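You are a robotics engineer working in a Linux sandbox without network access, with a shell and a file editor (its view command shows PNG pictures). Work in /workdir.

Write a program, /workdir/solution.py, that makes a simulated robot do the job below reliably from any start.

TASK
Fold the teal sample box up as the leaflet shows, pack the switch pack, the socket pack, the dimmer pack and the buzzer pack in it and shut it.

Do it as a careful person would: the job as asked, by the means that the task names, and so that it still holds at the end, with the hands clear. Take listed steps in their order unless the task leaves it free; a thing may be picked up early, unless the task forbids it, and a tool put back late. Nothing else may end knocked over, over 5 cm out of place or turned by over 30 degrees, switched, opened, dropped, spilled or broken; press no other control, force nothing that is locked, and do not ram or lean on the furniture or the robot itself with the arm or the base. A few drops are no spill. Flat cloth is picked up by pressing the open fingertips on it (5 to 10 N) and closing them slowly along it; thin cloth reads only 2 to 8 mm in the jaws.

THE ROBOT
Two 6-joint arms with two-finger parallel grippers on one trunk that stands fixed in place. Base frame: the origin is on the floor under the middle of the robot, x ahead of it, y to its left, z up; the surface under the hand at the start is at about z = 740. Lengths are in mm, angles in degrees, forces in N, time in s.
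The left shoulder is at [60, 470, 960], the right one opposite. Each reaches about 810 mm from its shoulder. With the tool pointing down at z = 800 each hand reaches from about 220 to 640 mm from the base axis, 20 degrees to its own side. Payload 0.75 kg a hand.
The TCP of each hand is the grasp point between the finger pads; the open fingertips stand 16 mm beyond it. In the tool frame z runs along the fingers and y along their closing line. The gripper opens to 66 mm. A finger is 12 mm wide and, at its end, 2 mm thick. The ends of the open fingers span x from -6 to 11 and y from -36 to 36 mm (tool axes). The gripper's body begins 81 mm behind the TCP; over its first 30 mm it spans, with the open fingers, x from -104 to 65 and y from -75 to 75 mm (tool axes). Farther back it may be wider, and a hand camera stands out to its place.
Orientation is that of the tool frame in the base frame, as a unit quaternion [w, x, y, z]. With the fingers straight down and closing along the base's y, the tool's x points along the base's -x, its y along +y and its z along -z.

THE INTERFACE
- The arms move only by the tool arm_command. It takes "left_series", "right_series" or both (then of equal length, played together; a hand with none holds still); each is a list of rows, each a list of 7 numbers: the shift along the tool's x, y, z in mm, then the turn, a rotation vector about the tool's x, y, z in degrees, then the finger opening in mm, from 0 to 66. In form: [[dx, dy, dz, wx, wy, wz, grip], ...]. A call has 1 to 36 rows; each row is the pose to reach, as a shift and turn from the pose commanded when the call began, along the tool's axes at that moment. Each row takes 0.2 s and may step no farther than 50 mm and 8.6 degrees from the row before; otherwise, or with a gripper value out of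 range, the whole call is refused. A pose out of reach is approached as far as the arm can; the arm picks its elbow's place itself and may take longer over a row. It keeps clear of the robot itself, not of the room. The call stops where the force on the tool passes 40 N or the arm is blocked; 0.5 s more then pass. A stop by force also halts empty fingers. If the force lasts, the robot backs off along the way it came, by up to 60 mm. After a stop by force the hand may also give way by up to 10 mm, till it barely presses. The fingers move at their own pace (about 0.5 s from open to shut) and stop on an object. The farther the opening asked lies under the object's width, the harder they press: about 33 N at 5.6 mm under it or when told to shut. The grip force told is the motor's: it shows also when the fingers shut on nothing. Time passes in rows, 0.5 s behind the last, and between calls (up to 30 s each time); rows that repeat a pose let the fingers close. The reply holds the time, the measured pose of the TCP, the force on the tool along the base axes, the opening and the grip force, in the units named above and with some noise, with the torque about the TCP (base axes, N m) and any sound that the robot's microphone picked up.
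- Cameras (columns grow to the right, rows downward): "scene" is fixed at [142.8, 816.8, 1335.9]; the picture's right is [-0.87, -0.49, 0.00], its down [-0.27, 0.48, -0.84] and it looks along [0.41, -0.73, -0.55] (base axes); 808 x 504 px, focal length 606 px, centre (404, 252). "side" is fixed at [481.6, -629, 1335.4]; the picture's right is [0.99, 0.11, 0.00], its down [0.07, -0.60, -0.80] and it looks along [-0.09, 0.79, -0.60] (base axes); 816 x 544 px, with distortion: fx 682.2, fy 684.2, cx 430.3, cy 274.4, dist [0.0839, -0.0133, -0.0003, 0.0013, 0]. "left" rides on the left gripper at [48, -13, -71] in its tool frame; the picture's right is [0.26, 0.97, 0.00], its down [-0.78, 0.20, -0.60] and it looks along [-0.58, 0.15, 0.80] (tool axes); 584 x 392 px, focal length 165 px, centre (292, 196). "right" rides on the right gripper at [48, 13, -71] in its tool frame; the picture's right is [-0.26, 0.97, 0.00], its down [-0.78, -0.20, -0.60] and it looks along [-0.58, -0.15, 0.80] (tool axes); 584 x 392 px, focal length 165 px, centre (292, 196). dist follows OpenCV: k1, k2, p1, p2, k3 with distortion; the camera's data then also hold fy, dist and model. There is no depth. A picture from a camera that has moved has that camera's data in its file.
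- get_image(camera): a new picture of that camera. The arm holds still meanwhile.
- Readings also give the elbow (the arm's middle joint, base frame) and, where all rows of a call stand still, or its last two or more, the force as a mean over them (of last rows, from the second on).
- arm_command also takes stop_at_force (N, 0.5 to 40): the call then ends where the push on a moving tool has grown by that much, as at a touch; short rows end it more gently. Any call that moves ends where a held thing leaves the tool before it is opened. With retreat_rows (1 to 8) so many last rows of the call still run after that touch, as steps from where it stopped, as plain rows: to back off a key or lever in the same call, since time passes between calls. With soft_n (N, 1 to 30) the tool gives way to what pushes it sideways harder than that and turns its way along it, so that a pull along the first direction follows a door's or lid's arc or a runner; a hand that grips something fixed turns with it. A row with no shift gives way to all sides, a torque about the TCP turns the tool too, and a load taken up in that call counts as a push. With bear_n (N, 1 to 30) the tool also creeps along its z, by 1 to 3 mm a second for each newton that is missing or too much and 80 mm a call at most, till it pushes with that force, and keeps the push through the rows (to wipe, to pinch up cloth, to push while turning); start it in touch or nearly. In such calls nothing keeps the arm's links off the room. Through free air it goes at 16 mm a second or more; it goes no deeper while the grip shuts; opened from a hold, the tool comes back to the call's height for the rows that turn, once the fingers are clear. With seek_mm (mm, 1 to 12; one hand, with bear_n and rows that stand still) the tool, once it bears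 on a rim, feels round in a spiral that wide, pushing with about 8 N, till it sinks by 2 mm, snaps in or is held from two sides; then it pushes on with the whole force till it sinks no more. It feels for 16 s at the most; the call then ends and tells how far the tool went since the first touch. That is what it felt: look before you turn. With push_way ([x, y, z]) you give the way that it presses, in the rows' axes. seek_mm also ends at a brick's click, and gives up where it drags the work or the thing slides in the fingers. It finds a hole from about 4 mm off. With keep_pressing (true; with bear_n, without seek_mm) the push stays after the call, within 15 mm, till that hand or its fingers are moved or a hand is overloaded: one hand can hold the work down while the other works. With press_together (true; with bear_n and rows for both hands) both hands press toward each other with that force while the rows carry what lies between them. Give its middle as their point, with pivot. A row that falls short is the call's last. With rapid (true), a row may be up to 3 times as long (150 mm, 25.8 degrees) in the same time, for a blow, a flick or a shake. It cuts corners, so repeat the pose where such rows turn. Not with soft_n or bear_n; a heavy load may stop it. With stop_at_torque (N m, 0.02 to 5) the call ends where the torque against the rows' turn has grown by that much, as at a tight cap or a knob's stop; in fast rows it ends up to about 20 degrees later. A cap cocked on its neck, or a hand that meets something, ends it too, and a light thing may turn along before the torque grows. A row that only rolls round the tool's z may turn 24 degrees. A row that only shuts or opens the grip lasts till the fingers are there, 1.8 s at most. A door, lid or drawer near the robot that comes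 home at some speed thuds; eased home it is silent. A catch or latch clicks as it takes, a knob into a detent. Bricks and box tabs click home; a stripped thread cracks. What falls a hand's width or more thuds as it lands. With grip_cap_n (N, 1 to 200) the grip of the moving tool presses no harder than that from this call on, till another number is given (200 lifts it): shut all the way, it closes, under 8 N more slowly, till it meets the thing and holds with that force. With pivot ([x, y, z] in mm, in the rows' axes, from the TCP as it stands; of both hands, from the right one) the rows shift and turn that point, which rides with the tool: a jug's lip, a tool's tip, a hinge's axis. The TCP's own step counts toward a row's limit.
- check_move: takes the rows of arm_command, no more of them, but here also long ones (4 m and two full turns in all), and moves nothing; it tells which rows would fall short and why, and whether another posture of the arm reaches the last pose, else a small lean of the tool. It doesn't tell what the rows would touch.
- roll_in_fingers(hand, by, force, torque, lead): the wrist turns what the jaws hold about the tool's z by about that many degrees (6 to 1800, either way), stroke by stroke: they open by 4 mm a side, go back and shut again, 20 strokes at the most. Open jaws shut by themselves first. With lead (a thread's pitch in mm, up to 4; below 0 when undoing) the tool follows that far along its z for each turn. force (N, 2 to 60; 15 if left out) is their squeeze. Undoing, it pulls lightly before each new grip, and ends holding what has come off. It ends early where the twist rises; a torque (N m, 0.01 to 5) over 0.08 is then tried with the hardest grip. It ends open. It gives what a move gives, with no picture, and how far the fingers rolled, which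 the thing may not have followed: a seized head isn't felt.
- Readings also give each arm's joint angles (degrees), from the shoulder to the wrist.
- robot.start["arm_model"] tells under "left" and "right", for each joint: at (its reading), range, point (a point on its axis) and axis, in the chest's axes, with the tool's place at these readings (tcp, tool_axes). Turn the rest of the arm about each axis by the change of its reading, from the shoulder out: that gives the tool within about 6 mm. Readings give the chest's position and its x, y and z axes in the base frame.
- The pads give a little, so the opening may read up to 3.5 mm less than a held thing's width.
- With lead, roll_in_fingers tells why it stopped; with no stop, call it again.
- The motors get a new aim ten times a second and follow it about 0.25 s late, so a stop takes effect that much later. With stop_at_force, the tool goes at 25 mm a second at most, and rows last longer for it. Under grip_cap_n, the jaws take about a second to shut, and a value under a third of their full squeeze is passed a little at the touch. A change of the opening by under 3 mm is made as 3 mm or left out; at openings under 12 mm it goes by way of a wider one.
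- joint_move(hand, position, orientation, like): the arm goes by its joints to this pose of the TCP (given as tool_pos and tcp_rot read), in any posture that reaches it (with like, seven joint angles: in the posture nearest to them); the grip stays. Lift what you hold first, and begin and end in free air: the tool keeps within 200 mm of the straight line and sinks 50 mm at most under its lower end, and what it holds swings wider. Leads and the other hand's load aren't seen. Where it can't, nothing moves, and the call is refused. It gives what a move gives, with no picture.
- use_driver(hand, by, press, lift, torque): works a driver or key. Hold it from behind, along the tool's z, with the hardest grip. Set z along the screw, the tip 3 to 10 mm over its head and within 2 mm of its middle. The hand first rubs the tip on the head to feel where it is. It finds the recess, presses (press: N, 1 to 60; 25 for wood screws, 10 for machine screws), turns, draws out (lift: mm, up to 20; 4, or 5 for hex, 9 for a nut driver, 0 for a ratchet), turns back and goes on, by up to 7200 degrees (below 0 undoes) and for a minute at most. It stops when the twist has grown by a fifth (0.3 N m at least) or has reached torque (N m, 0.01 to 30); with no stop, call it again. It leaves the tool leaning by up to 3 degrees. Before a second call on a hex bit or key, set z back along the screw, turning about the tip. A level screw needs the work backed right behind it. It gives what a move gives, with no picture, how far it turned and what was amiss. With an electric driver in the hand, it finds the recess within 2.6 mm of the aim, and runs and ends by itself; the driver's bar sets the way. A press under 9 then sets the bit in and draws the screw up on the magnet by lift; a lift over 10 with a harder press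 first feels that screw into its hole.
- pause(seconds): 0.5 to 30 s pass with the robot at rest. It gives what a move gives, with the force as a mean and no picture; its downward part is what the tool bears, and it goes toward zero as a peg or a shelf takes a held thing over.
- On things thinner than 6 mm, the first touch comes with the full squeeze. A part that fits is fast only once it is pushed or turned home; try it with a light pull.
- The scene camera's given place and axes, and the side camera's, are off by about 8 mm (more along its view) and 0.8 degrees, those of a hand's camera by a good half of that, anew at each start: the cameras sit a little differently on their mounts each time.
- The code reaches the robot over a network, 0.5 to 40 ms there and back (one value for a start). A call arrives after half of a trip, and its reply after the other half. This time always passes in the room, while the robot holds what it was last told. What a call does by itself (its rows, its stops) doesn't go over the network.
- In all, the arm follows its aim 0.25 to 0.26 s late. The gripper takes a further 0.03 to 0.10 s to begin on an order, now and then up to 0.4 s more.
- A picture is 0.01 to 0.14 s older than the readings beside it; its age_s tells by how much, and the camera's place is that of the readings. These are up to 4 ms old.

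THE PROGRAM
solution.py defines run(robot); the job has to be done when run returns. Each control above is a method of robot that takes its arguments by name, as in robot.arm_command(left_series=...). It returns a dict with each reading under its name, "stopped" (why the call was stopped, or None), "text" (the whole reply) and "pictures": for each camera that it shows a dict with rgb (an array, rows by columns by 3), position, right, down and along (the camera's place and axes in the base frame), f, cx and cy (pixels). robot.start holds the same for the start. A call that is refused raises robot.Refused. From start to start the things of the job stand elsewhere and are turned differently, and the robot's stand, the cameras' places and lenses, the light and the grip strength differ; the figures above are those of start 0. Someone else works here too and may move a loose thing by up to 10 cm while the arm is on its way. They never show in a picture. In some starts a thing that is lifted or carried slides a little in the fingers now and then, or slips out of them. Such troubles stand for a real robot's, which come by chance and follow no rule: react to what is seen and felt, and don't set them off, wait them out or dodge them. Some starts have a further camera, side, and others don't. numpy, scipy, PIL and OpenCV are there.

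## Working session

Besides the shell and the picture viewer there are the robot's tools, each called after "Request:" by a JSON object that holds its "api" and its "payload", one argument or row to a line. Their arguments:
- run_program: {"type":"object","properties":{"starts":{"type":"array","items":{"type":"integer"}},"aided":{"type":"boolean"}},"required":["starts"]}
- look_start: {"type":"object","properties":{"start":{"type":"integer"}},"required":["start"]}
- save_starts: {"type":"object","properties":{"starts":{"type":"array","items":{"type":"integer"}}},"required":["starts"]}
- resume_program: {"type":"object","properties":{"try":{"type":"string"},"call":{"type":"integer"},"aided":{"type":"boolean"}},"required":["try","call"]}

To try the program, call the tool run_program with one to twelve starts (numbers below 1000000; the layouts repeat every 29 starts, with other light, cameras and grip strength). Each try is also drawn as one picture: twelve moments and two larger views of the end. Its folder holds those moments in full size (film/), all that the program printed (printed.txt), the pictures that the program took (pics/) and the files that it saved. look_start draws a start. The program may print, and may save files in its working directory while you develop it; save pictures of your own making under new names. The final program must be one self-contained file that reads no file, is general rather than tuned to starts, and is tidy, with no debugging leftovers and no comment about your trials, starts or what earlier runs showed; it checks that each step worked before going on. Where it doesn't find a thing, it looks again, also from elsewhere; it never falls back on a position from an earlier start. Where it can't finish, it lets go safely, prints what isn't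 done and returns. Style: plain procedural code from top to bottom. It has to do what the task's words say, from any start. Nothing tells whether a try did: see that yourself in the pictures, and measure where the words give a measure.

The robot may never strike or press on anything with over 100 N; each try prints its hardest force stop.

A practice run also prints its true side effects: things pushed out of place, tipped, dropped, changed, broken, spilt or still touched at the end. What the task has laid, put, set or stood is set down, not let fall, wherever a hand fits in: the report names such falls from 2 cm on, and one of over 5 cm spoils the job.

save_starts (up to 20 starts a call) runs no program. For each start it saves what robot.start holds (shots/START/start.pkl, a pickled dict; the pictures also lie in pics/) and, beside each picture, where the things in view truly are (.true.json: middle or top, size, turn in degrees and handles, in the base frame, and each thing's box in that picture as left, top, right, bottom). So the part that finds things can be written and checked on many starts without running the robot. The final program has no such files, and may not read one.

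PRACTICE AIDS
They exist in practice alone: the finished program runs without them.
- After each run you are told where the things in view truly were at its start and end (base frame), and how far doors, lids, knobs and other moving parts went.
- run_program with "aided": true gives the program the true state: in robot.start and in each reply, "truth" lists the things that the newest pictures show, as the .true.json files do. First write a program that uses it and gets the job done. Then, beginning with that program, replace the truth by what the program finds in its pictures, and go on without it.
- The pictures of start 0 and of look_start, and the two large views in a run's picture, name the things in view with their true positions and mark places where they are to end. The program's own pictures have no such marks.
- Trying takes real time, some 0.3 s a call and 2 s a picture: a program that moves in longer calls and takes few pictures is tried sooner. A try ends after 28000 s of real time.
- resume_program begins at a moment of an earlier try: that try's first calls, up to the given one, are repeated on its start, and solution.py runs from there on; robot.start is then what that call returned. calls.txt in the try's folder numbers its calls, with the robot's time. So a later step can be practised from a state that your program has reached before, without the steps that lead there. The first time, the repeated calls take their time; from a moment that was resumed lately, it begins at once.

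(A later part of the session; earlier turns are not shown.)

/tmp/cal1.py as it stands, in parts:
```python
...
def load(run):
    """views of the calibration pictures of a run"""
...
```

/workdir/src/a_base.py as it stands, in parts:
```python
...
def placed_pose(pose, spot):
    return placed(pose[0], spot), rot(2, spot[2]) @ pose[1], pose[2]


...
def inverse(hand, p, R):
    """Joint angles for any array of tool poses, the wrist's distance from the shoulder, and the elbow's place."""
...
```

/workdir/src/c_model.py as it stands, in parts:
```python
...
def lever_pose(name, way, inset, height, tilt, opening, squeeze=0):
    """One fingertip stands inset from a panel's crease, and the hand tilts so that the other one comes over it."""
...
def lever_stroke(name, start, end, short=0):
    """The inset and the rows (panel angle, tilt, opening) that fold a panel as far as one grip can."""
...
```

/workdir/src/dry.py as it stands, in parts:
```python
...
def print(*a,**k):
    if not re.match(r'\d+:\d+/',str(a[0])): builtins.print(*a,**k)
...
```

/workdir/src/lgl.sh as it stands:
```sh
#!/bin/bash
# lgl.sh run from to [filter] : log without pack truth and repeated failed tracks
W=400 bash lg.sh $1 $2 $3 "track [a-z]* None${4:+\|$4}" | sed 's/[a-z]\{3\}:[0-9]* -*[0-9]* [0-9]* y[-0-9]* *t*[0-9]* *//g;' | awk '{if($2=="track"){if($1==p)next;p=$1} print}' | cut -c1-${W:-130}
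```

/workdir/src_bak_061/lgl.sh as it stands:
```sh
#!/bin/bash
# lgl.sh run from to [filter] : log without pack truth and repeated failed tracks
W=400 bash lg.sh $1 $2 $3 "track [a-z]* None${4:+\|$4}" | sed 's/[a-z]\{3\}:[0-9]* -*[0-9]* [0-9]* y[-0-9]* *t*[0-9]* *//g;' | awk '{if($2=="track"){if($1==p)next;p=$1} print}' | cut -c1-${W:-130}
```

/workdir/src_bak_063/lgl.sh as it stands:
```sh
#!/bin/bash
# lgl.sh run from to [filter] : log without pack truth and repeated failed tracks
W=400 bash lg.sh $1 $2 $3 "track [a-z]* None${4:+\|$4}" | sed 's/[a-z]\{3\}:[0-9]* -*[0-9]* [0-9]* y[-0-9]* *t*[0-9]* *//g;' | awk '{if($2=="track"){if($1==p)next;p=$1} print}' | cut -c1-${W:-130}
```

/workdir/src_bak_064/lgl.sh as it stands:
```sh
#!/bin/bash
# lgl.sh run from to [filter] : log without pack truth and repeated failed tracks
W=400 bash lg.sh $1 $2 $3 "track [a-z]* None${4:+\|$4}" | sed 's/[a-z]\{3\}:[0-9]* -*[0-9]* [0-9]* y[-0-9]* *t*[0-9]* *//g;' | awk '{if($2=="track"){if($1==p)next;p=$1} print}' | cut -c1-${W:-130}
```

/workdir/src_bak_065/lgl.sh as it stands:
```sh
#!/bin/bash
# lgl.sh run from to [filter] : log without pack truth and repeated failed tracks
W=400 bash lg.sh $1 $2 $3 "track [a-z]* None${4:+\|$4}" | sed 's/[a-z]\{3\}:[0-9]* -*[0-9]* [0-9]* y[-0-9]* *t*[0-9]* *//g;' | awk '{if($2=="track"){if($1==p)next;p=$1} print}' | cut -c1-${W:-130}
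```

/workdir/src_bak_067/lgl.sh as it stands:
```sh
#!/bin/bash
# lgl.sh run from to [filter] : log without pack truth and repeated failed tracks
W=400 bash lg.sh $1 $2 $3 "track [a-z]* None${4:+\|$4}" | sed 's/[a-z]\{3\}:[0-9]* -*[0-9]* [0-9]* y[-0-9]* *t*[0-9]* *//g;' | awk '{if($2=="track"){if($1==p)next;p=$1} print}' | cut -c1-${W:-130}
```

```bash
cd /workdir/src; W=128 bash lgl.sh 068_start1023 28 135 'free_path\|settle\|travel' | sed 's/lever:1[0-9]\([0-9][0-9]\)/lv\1/' | awk '/lv/&&!/LS=|STOP|y-[0-9]/{next}1' | head -75
```

```text
28 fit_blank (127, (0.91))
28 arm_errors (51, (4.6), array([431. , 107. , -21.6, 427. , 110.9, -22.8]), array([ 0.4, 0. , -0.2, -1.3, 1.4, 2.4]), array([-0
28 fit_blank (248, (0.97))
28 fit_blank (111, (0.88))
28 fit_blank (203, (0.91))
28 fit_blank (269, (0.86))
28 survey ({'switch pack': array([ 336.6, -168.8, 81.2]), 'socket pack': array([ 473.7, -186. , 109.5]), 'dimmer pack': array([ 
28 STEP 1 fold the sides up
28 plan_for left side ('left', (-1, -25), None)
31 track left d[0.1 0.3 0.1] at 427.1 111.2 -22.7 n122 s0.96 
36 lv88 l +[-133 25 1] -[-74 25 3] e0.7 w59.1 F20 | 430 108 y-23 z1 t0 
37 lv94 l +[-115 25 39] -[-74 25 4] e1.2 w53.5 F33 | 431 108 y-23 z1 t0 LS=50 
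38 lever:2002 l +[-125 25 31] -[-75 25 4] e1.4 w56.8 F23 | LS=20 
39 lever:2002 l +[-139 23 89] -[-73 23 89] e2.3 w66.1 F8 | 431 108 y-23 z2 t0 
40 track left d[0.1 0.3 -0.0] at 427.2 111.5 -22.7 n112 s0.91 LS=19/20~1.9
40 plan_for left side ('left', (-1, -25), None)
44 lv83 l +[-136 25 4] -[-71 25 3] e2.4 w65.8 F12 | 431 108 y-23 z1 t0 
47 lv94 l +[-109 25 36] -[-73 25 5] e1.4 w47.9 F33 | LS=70 
48 lever:2002 l +[-123 26 25] -[-73 26 4] e2.2 w54.3 F20 | LS=43 
49 lever:2002 l +[-135 25 91] -[-70 25 91] e0.8 w65.2 F9 | 431 108 y-23 z2 t0 LS=33 
50 track left d[0.4 -1.0 -0.1] at 427.6 110.5 -22.8 n111 s0.91 LS=33/33~1.3
50 plan_for left side ('left', (-1, -25), None)
57 lv83 l +[-130 25 4] -[-65 25 3] e3.0 w65.0 F10 | 431 108 y-23 z1 t0 
59 lv88 l +[-123 26 3] -[-69 26 4] e2.4 w54.0 F13 | LS=35 
60 lv94 l +[-96 25 28] -[-69 25 4] e2.2 w36.4 F33 | LS=96 
61 lever:2002 l +[-116 25 21] -[-69 25 4] e3.1 w50.4 F20 | LS=59 
62 lever:2002 l +[-132 24 91] -[-66 24 91] e1.2 w66.1 F8 | 431 108 y-23 z2 t0 LS=47 
63 track left d[-0.4 0.5 -0.1] at 427.2 111.0 -22.9 n104 s0.87 LS=47/47~1.1
63 plan_for left side ('left', (-1, -25), None)
70 lv83 l +[-122 25 4] -[-56 25 3] e2.7 w65.5 F12 | 431 108 y-23 z1 t0 
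72 lv88 l +[-113 26 3] -[-59 26 3] e1.4 w54.3 F18 | 430 108 y-23 z1 t0 LS=50 
73 lv94 l +[-73 25 14] -[-62 25 5] e0.0 w14.0 F24 | 431 108 y-23 z1 t0 LS=134 LF=-2 LB=-2 STOP stopped in row 22 (left han
74 lever:2002 l +[-100 25 19] -[-56 25 4] e1.1 w47.3 F15 | 432 107 y-23 z1 t0 LS=79 
75 lever:2002 l +[-118 23 98] -[-52 23 100] e9.8 w65.8 F8 | 433 107 y-23 z2 t0 LS=69 
76 track left d[1.8 -1.2 0.0] at 429.0 109.8 -22.9 n107 s0.93 LS=68/69~0.9
76 plan_for left side ('left', (-1, -25), None)
86 lv83 l +[-105 26 4] -[-40 26 4] e2.9 w65.8 F8 | 433 107 y-23 z1 t0 
88 lv88 l +[-96 26 3] -[-42 26 3] e1.6 w54.0 F17 | 432 107 y-23 z1 t0 LS=71 
89 lv94 l +[-64 26 22] -[-43 26 4] e0.0 w27.4 F32 | LS=136 LF=-3 LB=-3 left hand out of reach, approached as far as the ar
90 lever:2002 l +[-98 26 16] -[-43 26 4] e3.2 w56.6 F28 | LS=79 LF=-1 LB=-1 
91 lever:2002 l +[-109 28 82] -[-43 28 80] e10.5 w65.8 F8 | 432 107 y-23 z2 t0 LS=73 
92 track left d[0.0 0.1 -0.0] at 429.1 110.0 -22.9 n107 s0.97 LS=72/73~0.9
92 plan_for left side ('left', (-1, -25), None)
101 lv83 l +[-102 26 4] -[-36 26 4] e2.6 w65.8 F8 | 432 107 y-23 z1 t0 
103 lv88 l +[-93 26 3] -[-39 26 3] e1.4 w54.3 F17 | LS=75 
104 lv94 l +[-66 26 26] -[-39 26 4] e0.0 w33.9 F25 | LS=128 left hand out of reach, approached as far as the arm can: row 
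105 lever:2002 l +[-65 26 25] -[-40 26 4] e0.0 w32.5 F21 | LS=130 left hand out of reach, approached as far as the arm can: row 
106 lever:2004 l +[-70 28 26] -[-45 28 5] e8.3 w31.9 F28 | 433 107 y-23 z1 t0 LS=124 
107 lever:2004 l +[-106 29 78] -[-40 29 77] e13.8 w65.8 F9 | 436 106 y-23 z2 t0 LS=74 
108 track left d[2.9 -1.2 0.1] at 431.9 108.8 -22.8 n105 s0.95 LS=74/74~0.8
108 plan_for left side ('left', (-1, -25), None)
115 lv83 l +[-101 26 4] -[-36 25 4] e3.3 w65.8 F9 | 436 106 y-23 z1 t0 
117 lv88 l +[-91 26 3] -[-39 26 4] e1.5 w52.1 F17 | 435 106 y-23 z1 t0 LS=77 
118 lv94 l +[-69 25 29] -[-39 25 4] e0.0 w38.9 F31 | 436 106 y-23 z1 t0 LS=121 left hand out of reach, approached as far a
119 lever:2002 l +[-66 26 25] -[-41 26 5] e0.0 w31.4 F20 | 435 106 y-23 z1 t0 LS=129 left hand out of reach, approached as far a
120 lever:2004 l +[-68 27 26] -[-44 27 6] e6.1 w31.4 F31 | 437 106 y-23 z1 t0 LS=124 
121 lever:2004 l +[-99 28 89] -[-33 29 89] e4.2 w66.1 F8 | 442 104 y-23 z2 t0 LS=74 
122 track left d[5.9 -1.8 0.1] at 437.8 107.0 -22.8 n109 s0.96 LS=74/74~0.8
122 plan_for left side ('left', (-1, -25), None)
128 lv83 l +[-100 25 4] -[-34 25 3] e2.1 w66.1 F8 | 442 104 y-23 z1 t0 
130 lv88 l +[-91 26 3] -[-36 26 3] e1.0 w54.9 F15 | 441 104 y-23 z1 t0 LS=77 
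131 lv94 l +[-70 25 30] -[-36 25 4] e0.0 w42.3 F29 | LS=120 left hand out of reach, approached as far as the arm can: row 
132 lever:2002 l +[-53 24 63] -[-20 24 39] e0.0 w40.9 F35 | 476 93 y-20 z2 t0 LS=74 left hand out of reach, approached as far as
133 lever:2004 l +[-53 23 68] -[-20 24 44] e2.5 w40.9 F9
134 lever:2004 l +[-100 25 90] -[-34 25 90] e0.3 w65.8 F9
135 track left d[35.0 -10.1 3.1] at 472.8 96.9 -19.6 n108 s0.93 LS=74/74~0.8
135 better_spot ([], [array([365., 140., 0.])]) 8.9s
```

```bash
cd /workdir/src; grep -h "out of reach" ../runs/068_start1023/log.txt | sed 's/.*left hand out/left hand out/' | head -3; for d in ../runs/068_* ../runs/066_* ../runs/064_*; do n=$(grep -c "out of reach" $d/log.txt); [ $n -gt 0 ] && echo "$(basename $d) $n: $(grep 'out of reach' $d/log.txt | awk '{print $3}' | sed 's/:.*//' | sort | uniq -c | tr -s ' \n' ' ')"; done; sed -n '/^def joint_room/,/^def best_way/p' e_plan.py | head -150; grep -n "^def " e_plan.py | head -20
```

```text
left hand out of reach, approached as far as the arm can: row 16 (row 16: joint 2 at its e STOP None
left hand out of reach, approached as far as the arm can: row 13 (row 13: joint 2 at its e STOP None
left hand out of reach, approached as far as the arm can: row 1 (row 1: joint 2 at its end STOP None
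068_start1023 7:  7 lever 
068_start1030 1:  1 lever 
066_start66 5:  4 lever 1 slide_box 
066_start70 1:  1 lever 
066_start73 2:  2 lever 
064_start51 4:  4 lever 
064_start52 3:  3 lever 
064_start55 4:  4 lever 
064_start57 1:  1 lever 
19:def leaflet_distance(points):
28:def stance_of(name):
32:def is_tipped(name):
36:def pack_distance(points, name):
41:def room(hand, p, R, opening, packs):
54:def balls_as_read(hand, p, R, opening):
59:def stroke_room(hand, poses, spot, packs):
65:def strokes(ways, poses_of, cost_of=lambda way: 0):
70:def presses(points, azimuths, leans, *cuboids):
83:def choices(step):
134:def over_table(poses, spot):
139:def best_way(step, spot, packs, least=ENOUGH, only=None):
175:def between(a, b):
180:def box_room(spots):
190:def wall_grip(spots, packs=()):
203:def route_to(goal):
226:def swept_by(legs):
230:def can_clear(names, avoided):
241:def roomy_steps(steps, spot, least=ROOMY):
258:def better_spot(steps, needed):
```

```bash
cd /workdir/src; sed -n '1,18p;40,68p;83,172p' e_plan.py; cat > /tmp/t2.py <<'E'
import glob
exec(''.join(open(f).read() for f in sorted(glob.glob('/workdir/src/[a-c]_*.py'))))
np.set_printoptions(precision=1,suppress=True,linewidth=170)
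spot=np.array([429,110,-22.9])
for start in (47,68,74):
    inset,rows=lever_stroke('left side',start,136)
    for r in rows[::-6][:2]:
        p,R,o=placed_pose(lever_pose('left side',(-1,-25),inset,4,r[1],r[2]),spot);print(start,np.array(r),inverse('left',p,R)[:2])
E
python3 /tmp/t2.py; python3 -c "
import pickle;s=pickle.load(open('/workdir/shots/67/start.pkl','rb'));print([j['range'] for j in s['arm_model']['left']['joints']] if 'joints' in s['arm_model']['left'] else s['arm_model']['left'])"
```

```text
# ---------------------------------------------------------------- choosing hands, grips and places

ROOMY, ENOUGH = 9, 3  # the room wanted when a place is chosen, and that needed to go ahead
SIDES = ["left side", "right side"]
EARS = ["left front ear", "right front ear", "left back ear", "right back ear"]
FRONT = ["front wall", "wall top", "inner wall"]
ROLLED = {**dict(zip(FRONT, (89.6, 84, 95))), **dict.fromkeys(SIDES, 89), **dict.fromkeys(EARS[:2], 89.6)}
SHUT = {"back wall": 88.5, "lid": 90, "flap": 88, **dict.fromkeys(EARS[2:], 89)}
LID_PARTS = ["left wing", "right wing", "flap"]
BOX_SPOTS = grid(range(320, 501, 15), range(-40, 301, 20), range(-30, 61, 15))
REST = {hand: (np.array([300.0, 340 * SIDE[hand], 990]), DOWN, 66) for hand in HANDS}
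PACK_SPOTS = grid(range(270, 671, 25), range(-380, 421, 25), range(0, 360, 30))
BOX_GRIPS = pack_grips((0, 180), (0, 10, -10, 18, -18))
STRADDLES = list(itertools.product((1, -1), (0, 22, -22, 44, -44), (0, 10, -10, 20, -20)))
TABLE_GRIPS = (pack_grips((0, 90, 180, 270), (0, 15, -15, 30, -30, 42, -42))
               + pack_grips((0, 72, 90, 108, 180, 252, 270, 288), (50, -50)))



def room(hand, p, R, opening, packs):
    """How much room a hand has at poses, toward its joints' limits, the trunk, the table, the leaflet and packs."""
    q, stretch, _ = inverse(hand, p, R)
    balls = arm_balls(hand, p, R, opening)
    gap = np.hypot(np.maximum(balls[..., 0] - CHEST[0], 0), np.maximum(balls[..., 2] - CHEST[1], 0))
    gap = np.minimum(gap, leaflet_distance(balls))
    gap[..., 8:] = np.minimum(gap[..., 8:], balls[..., 8:, 2] - TABLE + 8)
    for name in packs:
        gap = np.minimum(gap, pack_distance(balls, name) + ENOUGH)
    joints = 2 * np.minimum(q - JOINT_LOW, JOINT_HIGH - q).min(-1)
    return np.min([(gap - RADII).min(-1), 603 - stretch, stretch - 230, joints, 2 * q[..., 4] - 6], 0), q


def balls_as_read(hand, p, R, opening):
    """The balls of an arm where the robot reads it to be: these are what it keeps apart by itself."""
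    return arm_balls(hand, *forward(hand, inverse(hand, p, R)[0] - S[hand]["offset"]), opening)


def stroke_room(hand, poses, spot, packs):
    """The least room along each of many strokes, given in the frame of a thing at spot or else of the base."""
    space, q = room(hand, *(poses if spot is None else placed_pose(poses, spot)), packs)
    return np.where((np.abs(np.diff(q, axis=-2)) > 170).any((-1, -2)), -99, space.min(-1))


def strokes(ways, poses_of, cost_of=lambda way: 0):
    ways = list(ways)
    return ways, stacked(stacked(poses_of(way)) for way in ways), np.array([cost_of(way) for way in ways], float)

def choices(step):
    """For a step: the working hand's strokes, the helping hand's, and the gaps between the two hands."""
    rolls, helping, together = (1, -1), None, slice(None)
    if step in LENGTH:
        first, deep = 63 - LENGTH[step], LENGTH[step] + 4 if step != "inner wall" else 30
        along = (0, 25, -25, 45, -45) if step in SIDES else (0, 30, -30) if step == "flap" else (0,)
        working = strokes(itertools.product(rolls, along), lambda way: [
            lever_pose(step, way, inset, height, tilt, opening) for inset, height, tilt, opening in (
                (first, 75, 0, 66), (first, 4, -2, 66), (first, 4, 20, 62), (first, 4, 41, 56),
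                (deep, 4, 30, 35))], lambda way: abs(way[1]) / 10)
    elif step in EARS:
        working = strokes(itertools.product(rolls, (0, 12, 22)), lambda way: [ear_pose(step, way, 0, 36, 60)] + [
            ear_pose(step, way, angle) for angle in range(0, 171, 34)], lambda way: way[1] / 3)
        helping = presses([(x, y, CARD) for x in (-55, 0, 55) for y in (-158, 0, 160)], range(0, 360, 30), (20, 38))
    elif step == "roll":
        working = strokes(STRADDLES, lambda way: [lift_pose(way, *point) for point in LIFT[::4]] + [
            roll_pose(way, *row) for row in STAND_UP[1::3] + ROLL_DOWN[1::3]],
            lambda way: abs(way[2]) / 3 + abs(way[1]) / 15)
        helping = presses([(x, y, CARD) for x in (-25, 0, 25) for y in (5, 15, 28)], range(30, 151, 15), (17, 25, 33),
                          ([55, 67, 28], [31, 2, 28]), ([0, -45, 50], [82, 28, 35]))
    elif step == "seat":
        working = strokes(STRADDLES, lambda way: [front_pose(way, -65.5, 28, 0, 10)])
        helping = strokes([(roll, x * s, sway * s, lean) for roll, x, sway, lean, s in itertools.product(
            rolls, (25, 60), (0, 14, 28, 40), (0, 12, 24), (1, -1))], lambda way: [
            seat_pose(way, 0), seat_pose(way, 40)], lambda way: abs(way[2]) / 8 + way[3] / 4)
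    elif step == "press":
        working = strokes(itertools.product(rolls, (0, 45, -45), (0, 14, -14), (0, 12)), lambda way: [
            seat_pose(way, 0), seat_pose(way, 50)], lambda way: abs(way[1]) / 30 + abs(way[2]) / 8 + way[3] / 4)
    elif step in ("tip up", "tip down"):
        working = strokes(itertools.product(rolls, (0, 30, -30), (0, 15, -15)), lambda way: [
            tip_up_pose(way, 40, 34, 60), tip_up_pose(way, 0, 34, 60), tip_up_pose(way, 0, 34)] + [
            tip_up_pose(way, angle) for angle in range(0, 97 if step == "tip up" else 49, 16)],
            lambda way: abs(way[2]) / 3 + abs(way[1]) / 15)
    elif step.startswith("pack"):
        working = strokes(BOX_GRIPS, lambda way: [shifted(pack_pose(way, height), place) for place in PACK_PLACES
                                                  for height in (70, CARD)], lambda way: abs(way[1]) / 3)
    else:
        working = strokes(itertools.product(rolls, (0, 30, -30)), lambda way: [
            lid_pose(way, 22, 0, 110), lid_pose(way, 60, 0, 110), lid_pose(way, 90, 0, 110), lid_pose(way, 90, 30, 80),
            corner_pose(way, 37), corner_pose(way, 10), lid_hand(way, -20, 53, 0, 66, -1),
            *(shifted(lid_pose(way, 22, 0, 110), [0, 40, z]) for z in (0, 95))], lambda way: abs(way[1]) / 15)
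        helping = strokes(itertools.product(rolls, (-90, -105, -75, -120, -60)), lambda way: [
            guide_pose(way, *point) for point in ((-75, 35), (-110, 115), (-52, 80), (-55, 58))],
            lambda way: abs(way[1] + 90) / 6)
        together = slice(0, 5)
    if helping is None:
        return working, None, None, None
    gaps = [[ball_gap(a[together], b) for b in hand_balls(*helping[1])] for a in hand_balls(*working[1])]
    return working, helping, np.array(gaps), together


def over_table(poses, spot):
    """By how much each stroke's first pose, which presses on the card, keeps the fingertips off the table's edge."""
    return unplaced(placed(poses[0][:, 0] + poses[1][:, 0] @ TIP, spot), S["edge"])[:, 0] - 12


def best_way(step, spot, packs, least=ENOUGH, only=None):
    """(score, room, hand, its way, the other hand's way) for a step with the box at spot, or None."""
    working, helping, gaps, together = choices(step)
    found = []
    for hand in HANDS if only is None else only[:1]:
        space = stroke_room(hand, working[1], spot, packs)[:, None]
        if only:
            space = np.where([[way == only[1]] for way in working[0]], space, -99)
        if step == "press":
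            space = np.minimum(space, over_table(working[1], spot)[:, None])
        if space.max() < least or step == "pack by the " + OTHER[hand]:
            continue
        cost = working[2][:, None]
        if helping:
            space = np.minimum(np.minimum(space, gaps + 6), stroke_room(OTHER[hand], helping[1], spot, packs))
            space = np.minimum(space, over_table(helping[1], spot) + 999 * (step == "lid"))
            cost = cost + helping[2] - 0.4 * np.minimum(gaps - 25, 0) * (step in EARS) + np.array([
                50 * (way in S["shunned"]) - 5 * (S["holding"] == (OTHER[hand], way)) for way in helping[0]])
        score = np.where(space >= least, np.minimum(space, 20) - cost, -np.inf)
        for _ in range(14):
            i, j = np.unravel_index(score.argmax(), score.shape)
            if score[i, j] == -np.inf:
                break
            arms = helping and [(h, *placed_pose([x[k] for x in poses], spot))
                                for h, poses, k in ((hand, working[1], i), (OTHER[hand], helping[1], j))]
            if helping and any(ball_gap(balls(*arms[0])[together], balls(*arms[1])) + 6 < least
                               for balls in (arm_balls, balls_as_read)):
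                score[i, j] = -np.inf
            elif step == "roll" and not best_way("seat", spot, packs, least, (hand, working[0][i])):
                score[i] = -np.inf
            else:
                found.append((score[i, j], space[i, j], hand, working[0][i], helping[0][j] if helping else None))
                break
    return max(found, key=lambda f: f[0], default=None)
47 [136.   40.   20.1] (array([ 38.9,  66.8,  44.3,  10.7, 107.5, 105.6]), np.float64(580.8188361975967))
47 [130.   40.   22.3] (array([ 38.9,  66.4,  44.9,  10.7, 107.3, 105.6]), np.float64(579.9510189112972))
68 [136.   40.   31.6] (array([ 38.5,  70.5,  35.8,  10.8, 112.2, 106.2]), np.float64(591.9430389607761))
68 [130.   40.   34.8] (array([ 38.6,  69.9,  36.9,  10.8, 111.8, 106.2]), np.float64(590.6725169730713))
74 [136.   40.   35.2] (array([ 38.4,  72. ,  32.5,  10.9, 114. , 106.5]), np.float64(595.4392736931603))
74 [130.   40.   38.8] (array([ 38.5,  71.3,  33.9,  10.8, 113.4, 106.4]), np.float64(594.0487419859035))
{'at': [21.02, 11.07, 0.0, 86.87, 0.03, 82.63, 20.89], 'range': [[-175.0, 175.0], [-104.0, 70.0], [0.0, 0.0], [2.0, 178.0], [-175.0, 175.0], [-105.0, 126.0], [-175.0, 175.0]], 'point': [[60.0, 470.0, -48.1], [60.0, 470.0, 0.0], [60.0, 470.0, 0.0], [168.3, 428.4, 283.0], [353.2, 357.3, 255.3], [445.7, 321.8, 241.5], [444.7, 322.1, 136.8]], 'axis': [[0.0, 0.0, -1.0], [0.3588, 0.9334, 0.0], [0.0, 0.0, 0.0], [0.3588, 0.9334, 0.0], [-0.9245, 0.3553, 0.1382], [0.3587, 0.9335, -0.0005], [0.0096, -0.0031, 0.9999]], 'slides': [False, False, False, False, False, False, False], 'tcp': [443.8, 322.4, 41.8], 'tool_axes': [[-1.0, 0.0014, 0.0088], [0.0015, 1.0, 0.0031], [-0.0088, 0.0031, -1.0]]}
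```

```bash
cd /workdir/src; sed -n '78,82p;236,300p' e_plan.py; grep -n "pinch(" g_skill.py; grep -n '"locked"' *.py | cut -c1-120
```

```text
            ways.append(way)
    return strokes(ways, lambda way: [press_pose(way), press_pose(way, 60)], lambda way: way[2] / 10)


@functools.cache
            S["packs"][name] = move[2]
    S["packs"] = packs
    return bool(move)


def roomy_steps(steps, spot, least=ROOMY):
    """How many of the steps in a row have this much room with the box at spot, and their mean score."""
    rooms = []
    for step in steps:
        key = (step, least, *np.round(spot))
        if key not in S["rooms"]:
            way = best_way(step, spot, (), least)
            S["rooms"][key] = way and way[0]
        under = {"left wing": [-60, 197, 0], "right wing": [60, 197, 0], "flap": [0, 235, 0], "left side": [-80, 0, 0],
                 "inner wall": [0, -120, 0], "tip up": [0, 200, 0]}.get(step, [0, 0, 0])
        caught = step == "tip up" and placed([[-122, 215, 0], [-80, 262, 0]], spot)[:, 0].min() < CHEST[0] - 3
        if S["rooms"][key] is None or caught or unplaced(placed(under, spot), S["edge"])[0] < 8:
            break
        rooms.append(S["rooms"][key])
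    return len(rooms), np.mean(rooms or [0])


def better_spot(steps, needed):
    """The packs to move aside and the legs that take the box to a good place for the next steps, or None."""
    space, gaps = box_room(BOX_SPOTS)
    crowd = sum(np.clip((30 - gap) / 20, 0, 1) for gap in gaps.values())
    cost = 7 * crowd + norm((BOX_SPOTS - S["box"])[:, :2]) / 60 + np.abs(wrap(BOX_SPOTS[:, 2] - S["box"][2])) / 30
    untried, ranked, best = [i for i in np.argsort(cost) if space[i] > 0], [], (-np.inf, None)
    for _ in range(40):
        while untried and (not ranked or 4 * len(steps) + 20 - cost[untried[0]] > max(ranked)[0]):
            i = untried.pop(0)
            count, score = roomy_steps(steps, BOX_SPOTS[i])
            if count:
                worth = 4 * count + 8 * (count == len(steps)) - 25 * (count < needed) + 0.6 * score
                ranked.append((worth - cost[i], i))
        if not ranked or max(ranked)[0] < best[0] + 1:
            break
        worth, i = ranked.pop(ranked.index(max(ranked)))
        route = route_to(BOX_SPOTS[i])
        if route and worth - 2 * len(route[0]) > best[0]:
            best = worth - 2 * len(route[0]), route
    return best[1]


def stroke_balls(step, hand, way, helper):
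    """Where the hands go in a step."""
    parts = zip((hand, OTHER[hand]), choices(step)[:2], (way, helper))
    return np.concatenate([hand_balls(*placed_pose([x[options[0].index(chosen)] for x in options[1]], S["box"]))
                           for _, options, chosen in parts if chosen])


def card_now():
    return placed(card_points(S["angles"]), S["box"])


def on_floor(spot):
    """A spot of the base frame in the box frame."""
    return np.r_[unplaced(placed([0, 0, 0], spot), S["box"])[:2], spot[2] - S["box"][2]]


def is_inside(spot):
    return (np.abs(on_floor(spot)[:2]) < [82, 64]).all()


def finger_points(p, R, opening):
18:def pinch(hand, pose, thickest, force):
133:        if pinch(hand, wall_pose(way, 36), 12, 25):
303:        if pinch(hand, shifted(ear_pose(name, way, start, 36), leaning), 5, 30):
457:        held = pinch(hand, tip_up_pose(way, start, 34), 11, 200)
d_see.py:225:    creases = {name: 3 if abs(angle) > 4 else 0.7 for name, angle in S["angles"].items() if name not in S["
f_find.py:128:            if attempt == 1 and S["locked"] and not S["packed"]:
g_skill.py:426:            S["locked"] = tuple(ROLLED)
g_skill.py:443:    S["locked"] = ()
g_skill.py:606:    known, locked = S["angles"], S["locked"]
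```

```bash
cd /workdir/src; wc -l *.py; cp -r /workdir/src /workdir/src_bak_068
```

```text
   212 a_base.py
   144 b_move.py
   250 c_model.py
   406 d_see.py
    41 dry.py
   450 e_plan.py
     4 ed.py
    16 exp_drop.py
   292 f_find.py
   637 g_skill.py
    38 h_main.py
    12 mk.py
    18 ov.py
    25 rv.py
    37 study.py
    87 z_dev.py
  2669 total
```

```bash
cd /workdir/src; cat b_move.py
```

```text
# ---------------------------------------------------------------- moving

GIVE = 0.0573 / np.radians([200, 220, 220, 60, 100, 20])  # degrees that each joint yields to a load


def slack_at(q):
    """From how far to how far friction and the arm's weight leave each joint off its command."""
    shoulder = 0.86 + 1.1 * sin(q[1] + 11) + 0.83 * sin(q[1] + q[2])
    return np.array([[-.14, .1, -.1, -.17, -.27, -.22], [.14, shoulder, .8, .17, .27, .22]])


def joints_at(hand, q, p, R, doubt):
    """Joint angles near q, by about this doubt, that bring the tool to a pose."""
    p0, R0 = forward(hand, q)
    weights = 1 / np.repeat([0.12, 0.06], 3)
    J, miss = jacobian(hand, q) * weights[:, None], np.r_[p - p0, log_rot(R @ R0.T)]
    return q + np.linalg.solve(J.T @ J + np.eye(6) / doubt ** 2, J.T @ (miss * weights))


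def joint_reading(reply, hand):
    """The joint angles, made finer with the tool's pose that was read beside them."""
    R = Rotation.from_quat(np.roll(reply[hand + "_tcp_rot"], -1)).as_matrix()
    return joints_at(hand, np.delete(reply[hand + "_joint angles"], 2), reply[hand + "_tool_pos"], R, 0.035)


def rest_at(hand, q, sagged=True):
    S[hand].update(read=q, at=q, wanted=q, command=q - sagged * slack_at(q).mean(0), load=0, push=None)


def wanted(hand):
    """The pose that the hand was last sent to."""
    return *forward(hand, S[hand]["wanted"] + S[hand]["offset"]), S[hand]["opening"]


def measured(hand):
    return *forward(hand, S[hand]["read"] + S[hand]["offset"]), S["reply"][hand + "_width"]


def tip_of(pose, finger=0):
    return pose[0] + pose[1] @ (TIP + finger * pose[2] / 2 * EY)


def in_steps(hand, poses, step, turn):
    p, R, _ = wanted(hand)
    path = []
    for p1, R1, opening in poses:
        swing = log_rot(R.T @ R1)
        count = max(1, int(np.ceil(max(norm(p1 - p) / step, norm(swing) / turn) - 1e-6)))
        path += [(p + (p1 - p) * k, R @ exp_rot(swing * k), opening) for k in np.arange(1, count + 1) / count]
        p, R = p1, R1
    return path


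def rows_for(hand, path, push):
    """The rows that make the soft arm follow a path and push with a force, and the state that they end in."""
    arm = S[hand]
    p0, R0 = forward(hand, arm["command"])
    q, slack = arm["at"], np.clip(arm["at"] - arm["command"] + arm["load"], *slack_at(arm["at"]))
    rows, load = [], np.zeros(6)
    for p, R, opening in path:
        goal = np.clip(inverse(hand, p, R)[0] - arm["offset"], JOINT_LOW, JOINT_HIGH)
        low, high = slack_at(goal)
        slack, q = np.clip(slack - 12 * (goal - q) * (high - low), low, high), goal
        if push is not None:
            load = jacobian(hand, q, TIP)[:3].T @ push * GIVE
            slack = np.clip(slack - 4 * load * (high - low), low, high)
        p, R = forward(hand, q - slack + load)
        rows.append([*((p - p0) @ R0), *log_rot(R0.T @ R), float(np.clip(opening, 0, 66))])
    return np.array(rows), dict(wanted=q, at=q, command=q - slack + load, load=load, push=push, opening=rows[-1][6])


def go(hand, poses, push=None, hold=0, step=22, turn=5.5, touching=False, carrying=False, **options):
    """Move a hand through poses of the base frame. False if it falls short or, when carrying, the load slips."""
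    path = in_steps(hand, poses, step, turn)
    path += path[-1:] * hold
    arm, calls = S[hand], 0
    while path and calls < 12:
        rows, end = rows_for(hand, path[:30], push)
        jumps = np.diff(np.vstack([np.zeros(7), rows]), axis=0)
        parts = np.ceil(np.maximum(norm(jumps[:, :3]) / 46, norm(jumps[:, 3:6]) / 8.2) + 1e-9).astype(int)
        if parts.sum() > 36 and len(rows) > 1:
            count = max(1, (parts.cumsum() <= 36).sum())
            (rows, end), jumps, parts = rows_for(hand, path[:count], push), jumps[:count], parts[:count]
        series = [(row - jump * k / n * np.r_[np.ones(6), 0]).tolist()
                  for row, jump, n in zip(rows, jumps, parts) for k in range(n)[::-1]]
        reply = S["reply"] = S["robot"].arm_command(**{hand + "_series": series}, **options)
        S["clicks"] += len(re.findall(r"click", " ".join(re.findall(r"heard:.*", reply["text"]))))
        stop, calls, before = reply["stopped"] or "", calls + 1, arm["read"]
        for either in HANDS:
            S[either]["read"] = joint_reading(reply, either)
        if not stop and "out of reach" in reply["text"]:
            rest_at(hand, arm["read"])
            arm.update(command=arm["command"] + end["load"], load=end["load"], opening=end["opening"])
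            return False
        if stop:
            reset, other, pressing = "measured one" in stop, wanted(OTHER[hand]), S[OTHER[hand]]["push"]
            for either in HANDS if reset else [hand]:
                rest_at(either, S[either]["read"], sagged=not reset)
            row = int(re.search(r"row (\d+)|$", stop)[1] or 1)
            arm["opening"] = series[min(row, len(series)) - 1][6]
            if reset and pressing is not None:
                go(OTHER[hand], [other], push=pressing)
            if carrying or "left the tool" not in stop:
                return False
            path = path[min((parts.cumsum() < row).sum(), len(path) - 1):]
            continue
        arm.update(end)
        if push is None and not touching:
            q, slack, (low, high) = arm["read"], end["wanted"] - end["command"], slack_at(end["wanted"])
            dragged = ((slack <= low + 1e-6) | (slack >= high - 1e-6)) & (np.abs(q - before) > 0.2)
            miss = q - end["wanted"]
            learnt = end["command"] + 0.7 * miss.clip(-.5, .5) + miss - miss.clip(-1.2, 1.2)
            arm.update(at=q, command=np.where(dragged, learnt, q - np.clip(q - end["command"], low, high)))
        path = path[len(rows):]
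    return not path


def settle(hand, within=0.8):
    """Repeat the last pose till the fingertips are there."""
    for _ in range(3):
        if norm(tip_of(measured(hand)) - tip_of(wanted(hand))) < within:
            break
        go(hand, [wanted(hand)])


def bear(hand, poses, most):
    """Take the fingertips down through poses against a load of at most so much. Gives the load; None if they stick."""
    push = -2 * EZ
    for pose in poses:
        for _ in range(5):
            go(hand, [pose], push=push, step=6)
            miss, J = tip_of(wanted(hand)) - tip_of(measured(hand)), jacobian(hand, S[hand]["read"], TIP)[:3]
            push = np.clip(push + 0.7 * np.linalg.solve(J * GIVE @ J.T, miss), [-5, -5, -most], [5, 5, 0])
            if miss[2] > -4.5:
                break
        else:
            return None
    return push


def width(hand):
    return S["reply"][hand + "_width"]
```

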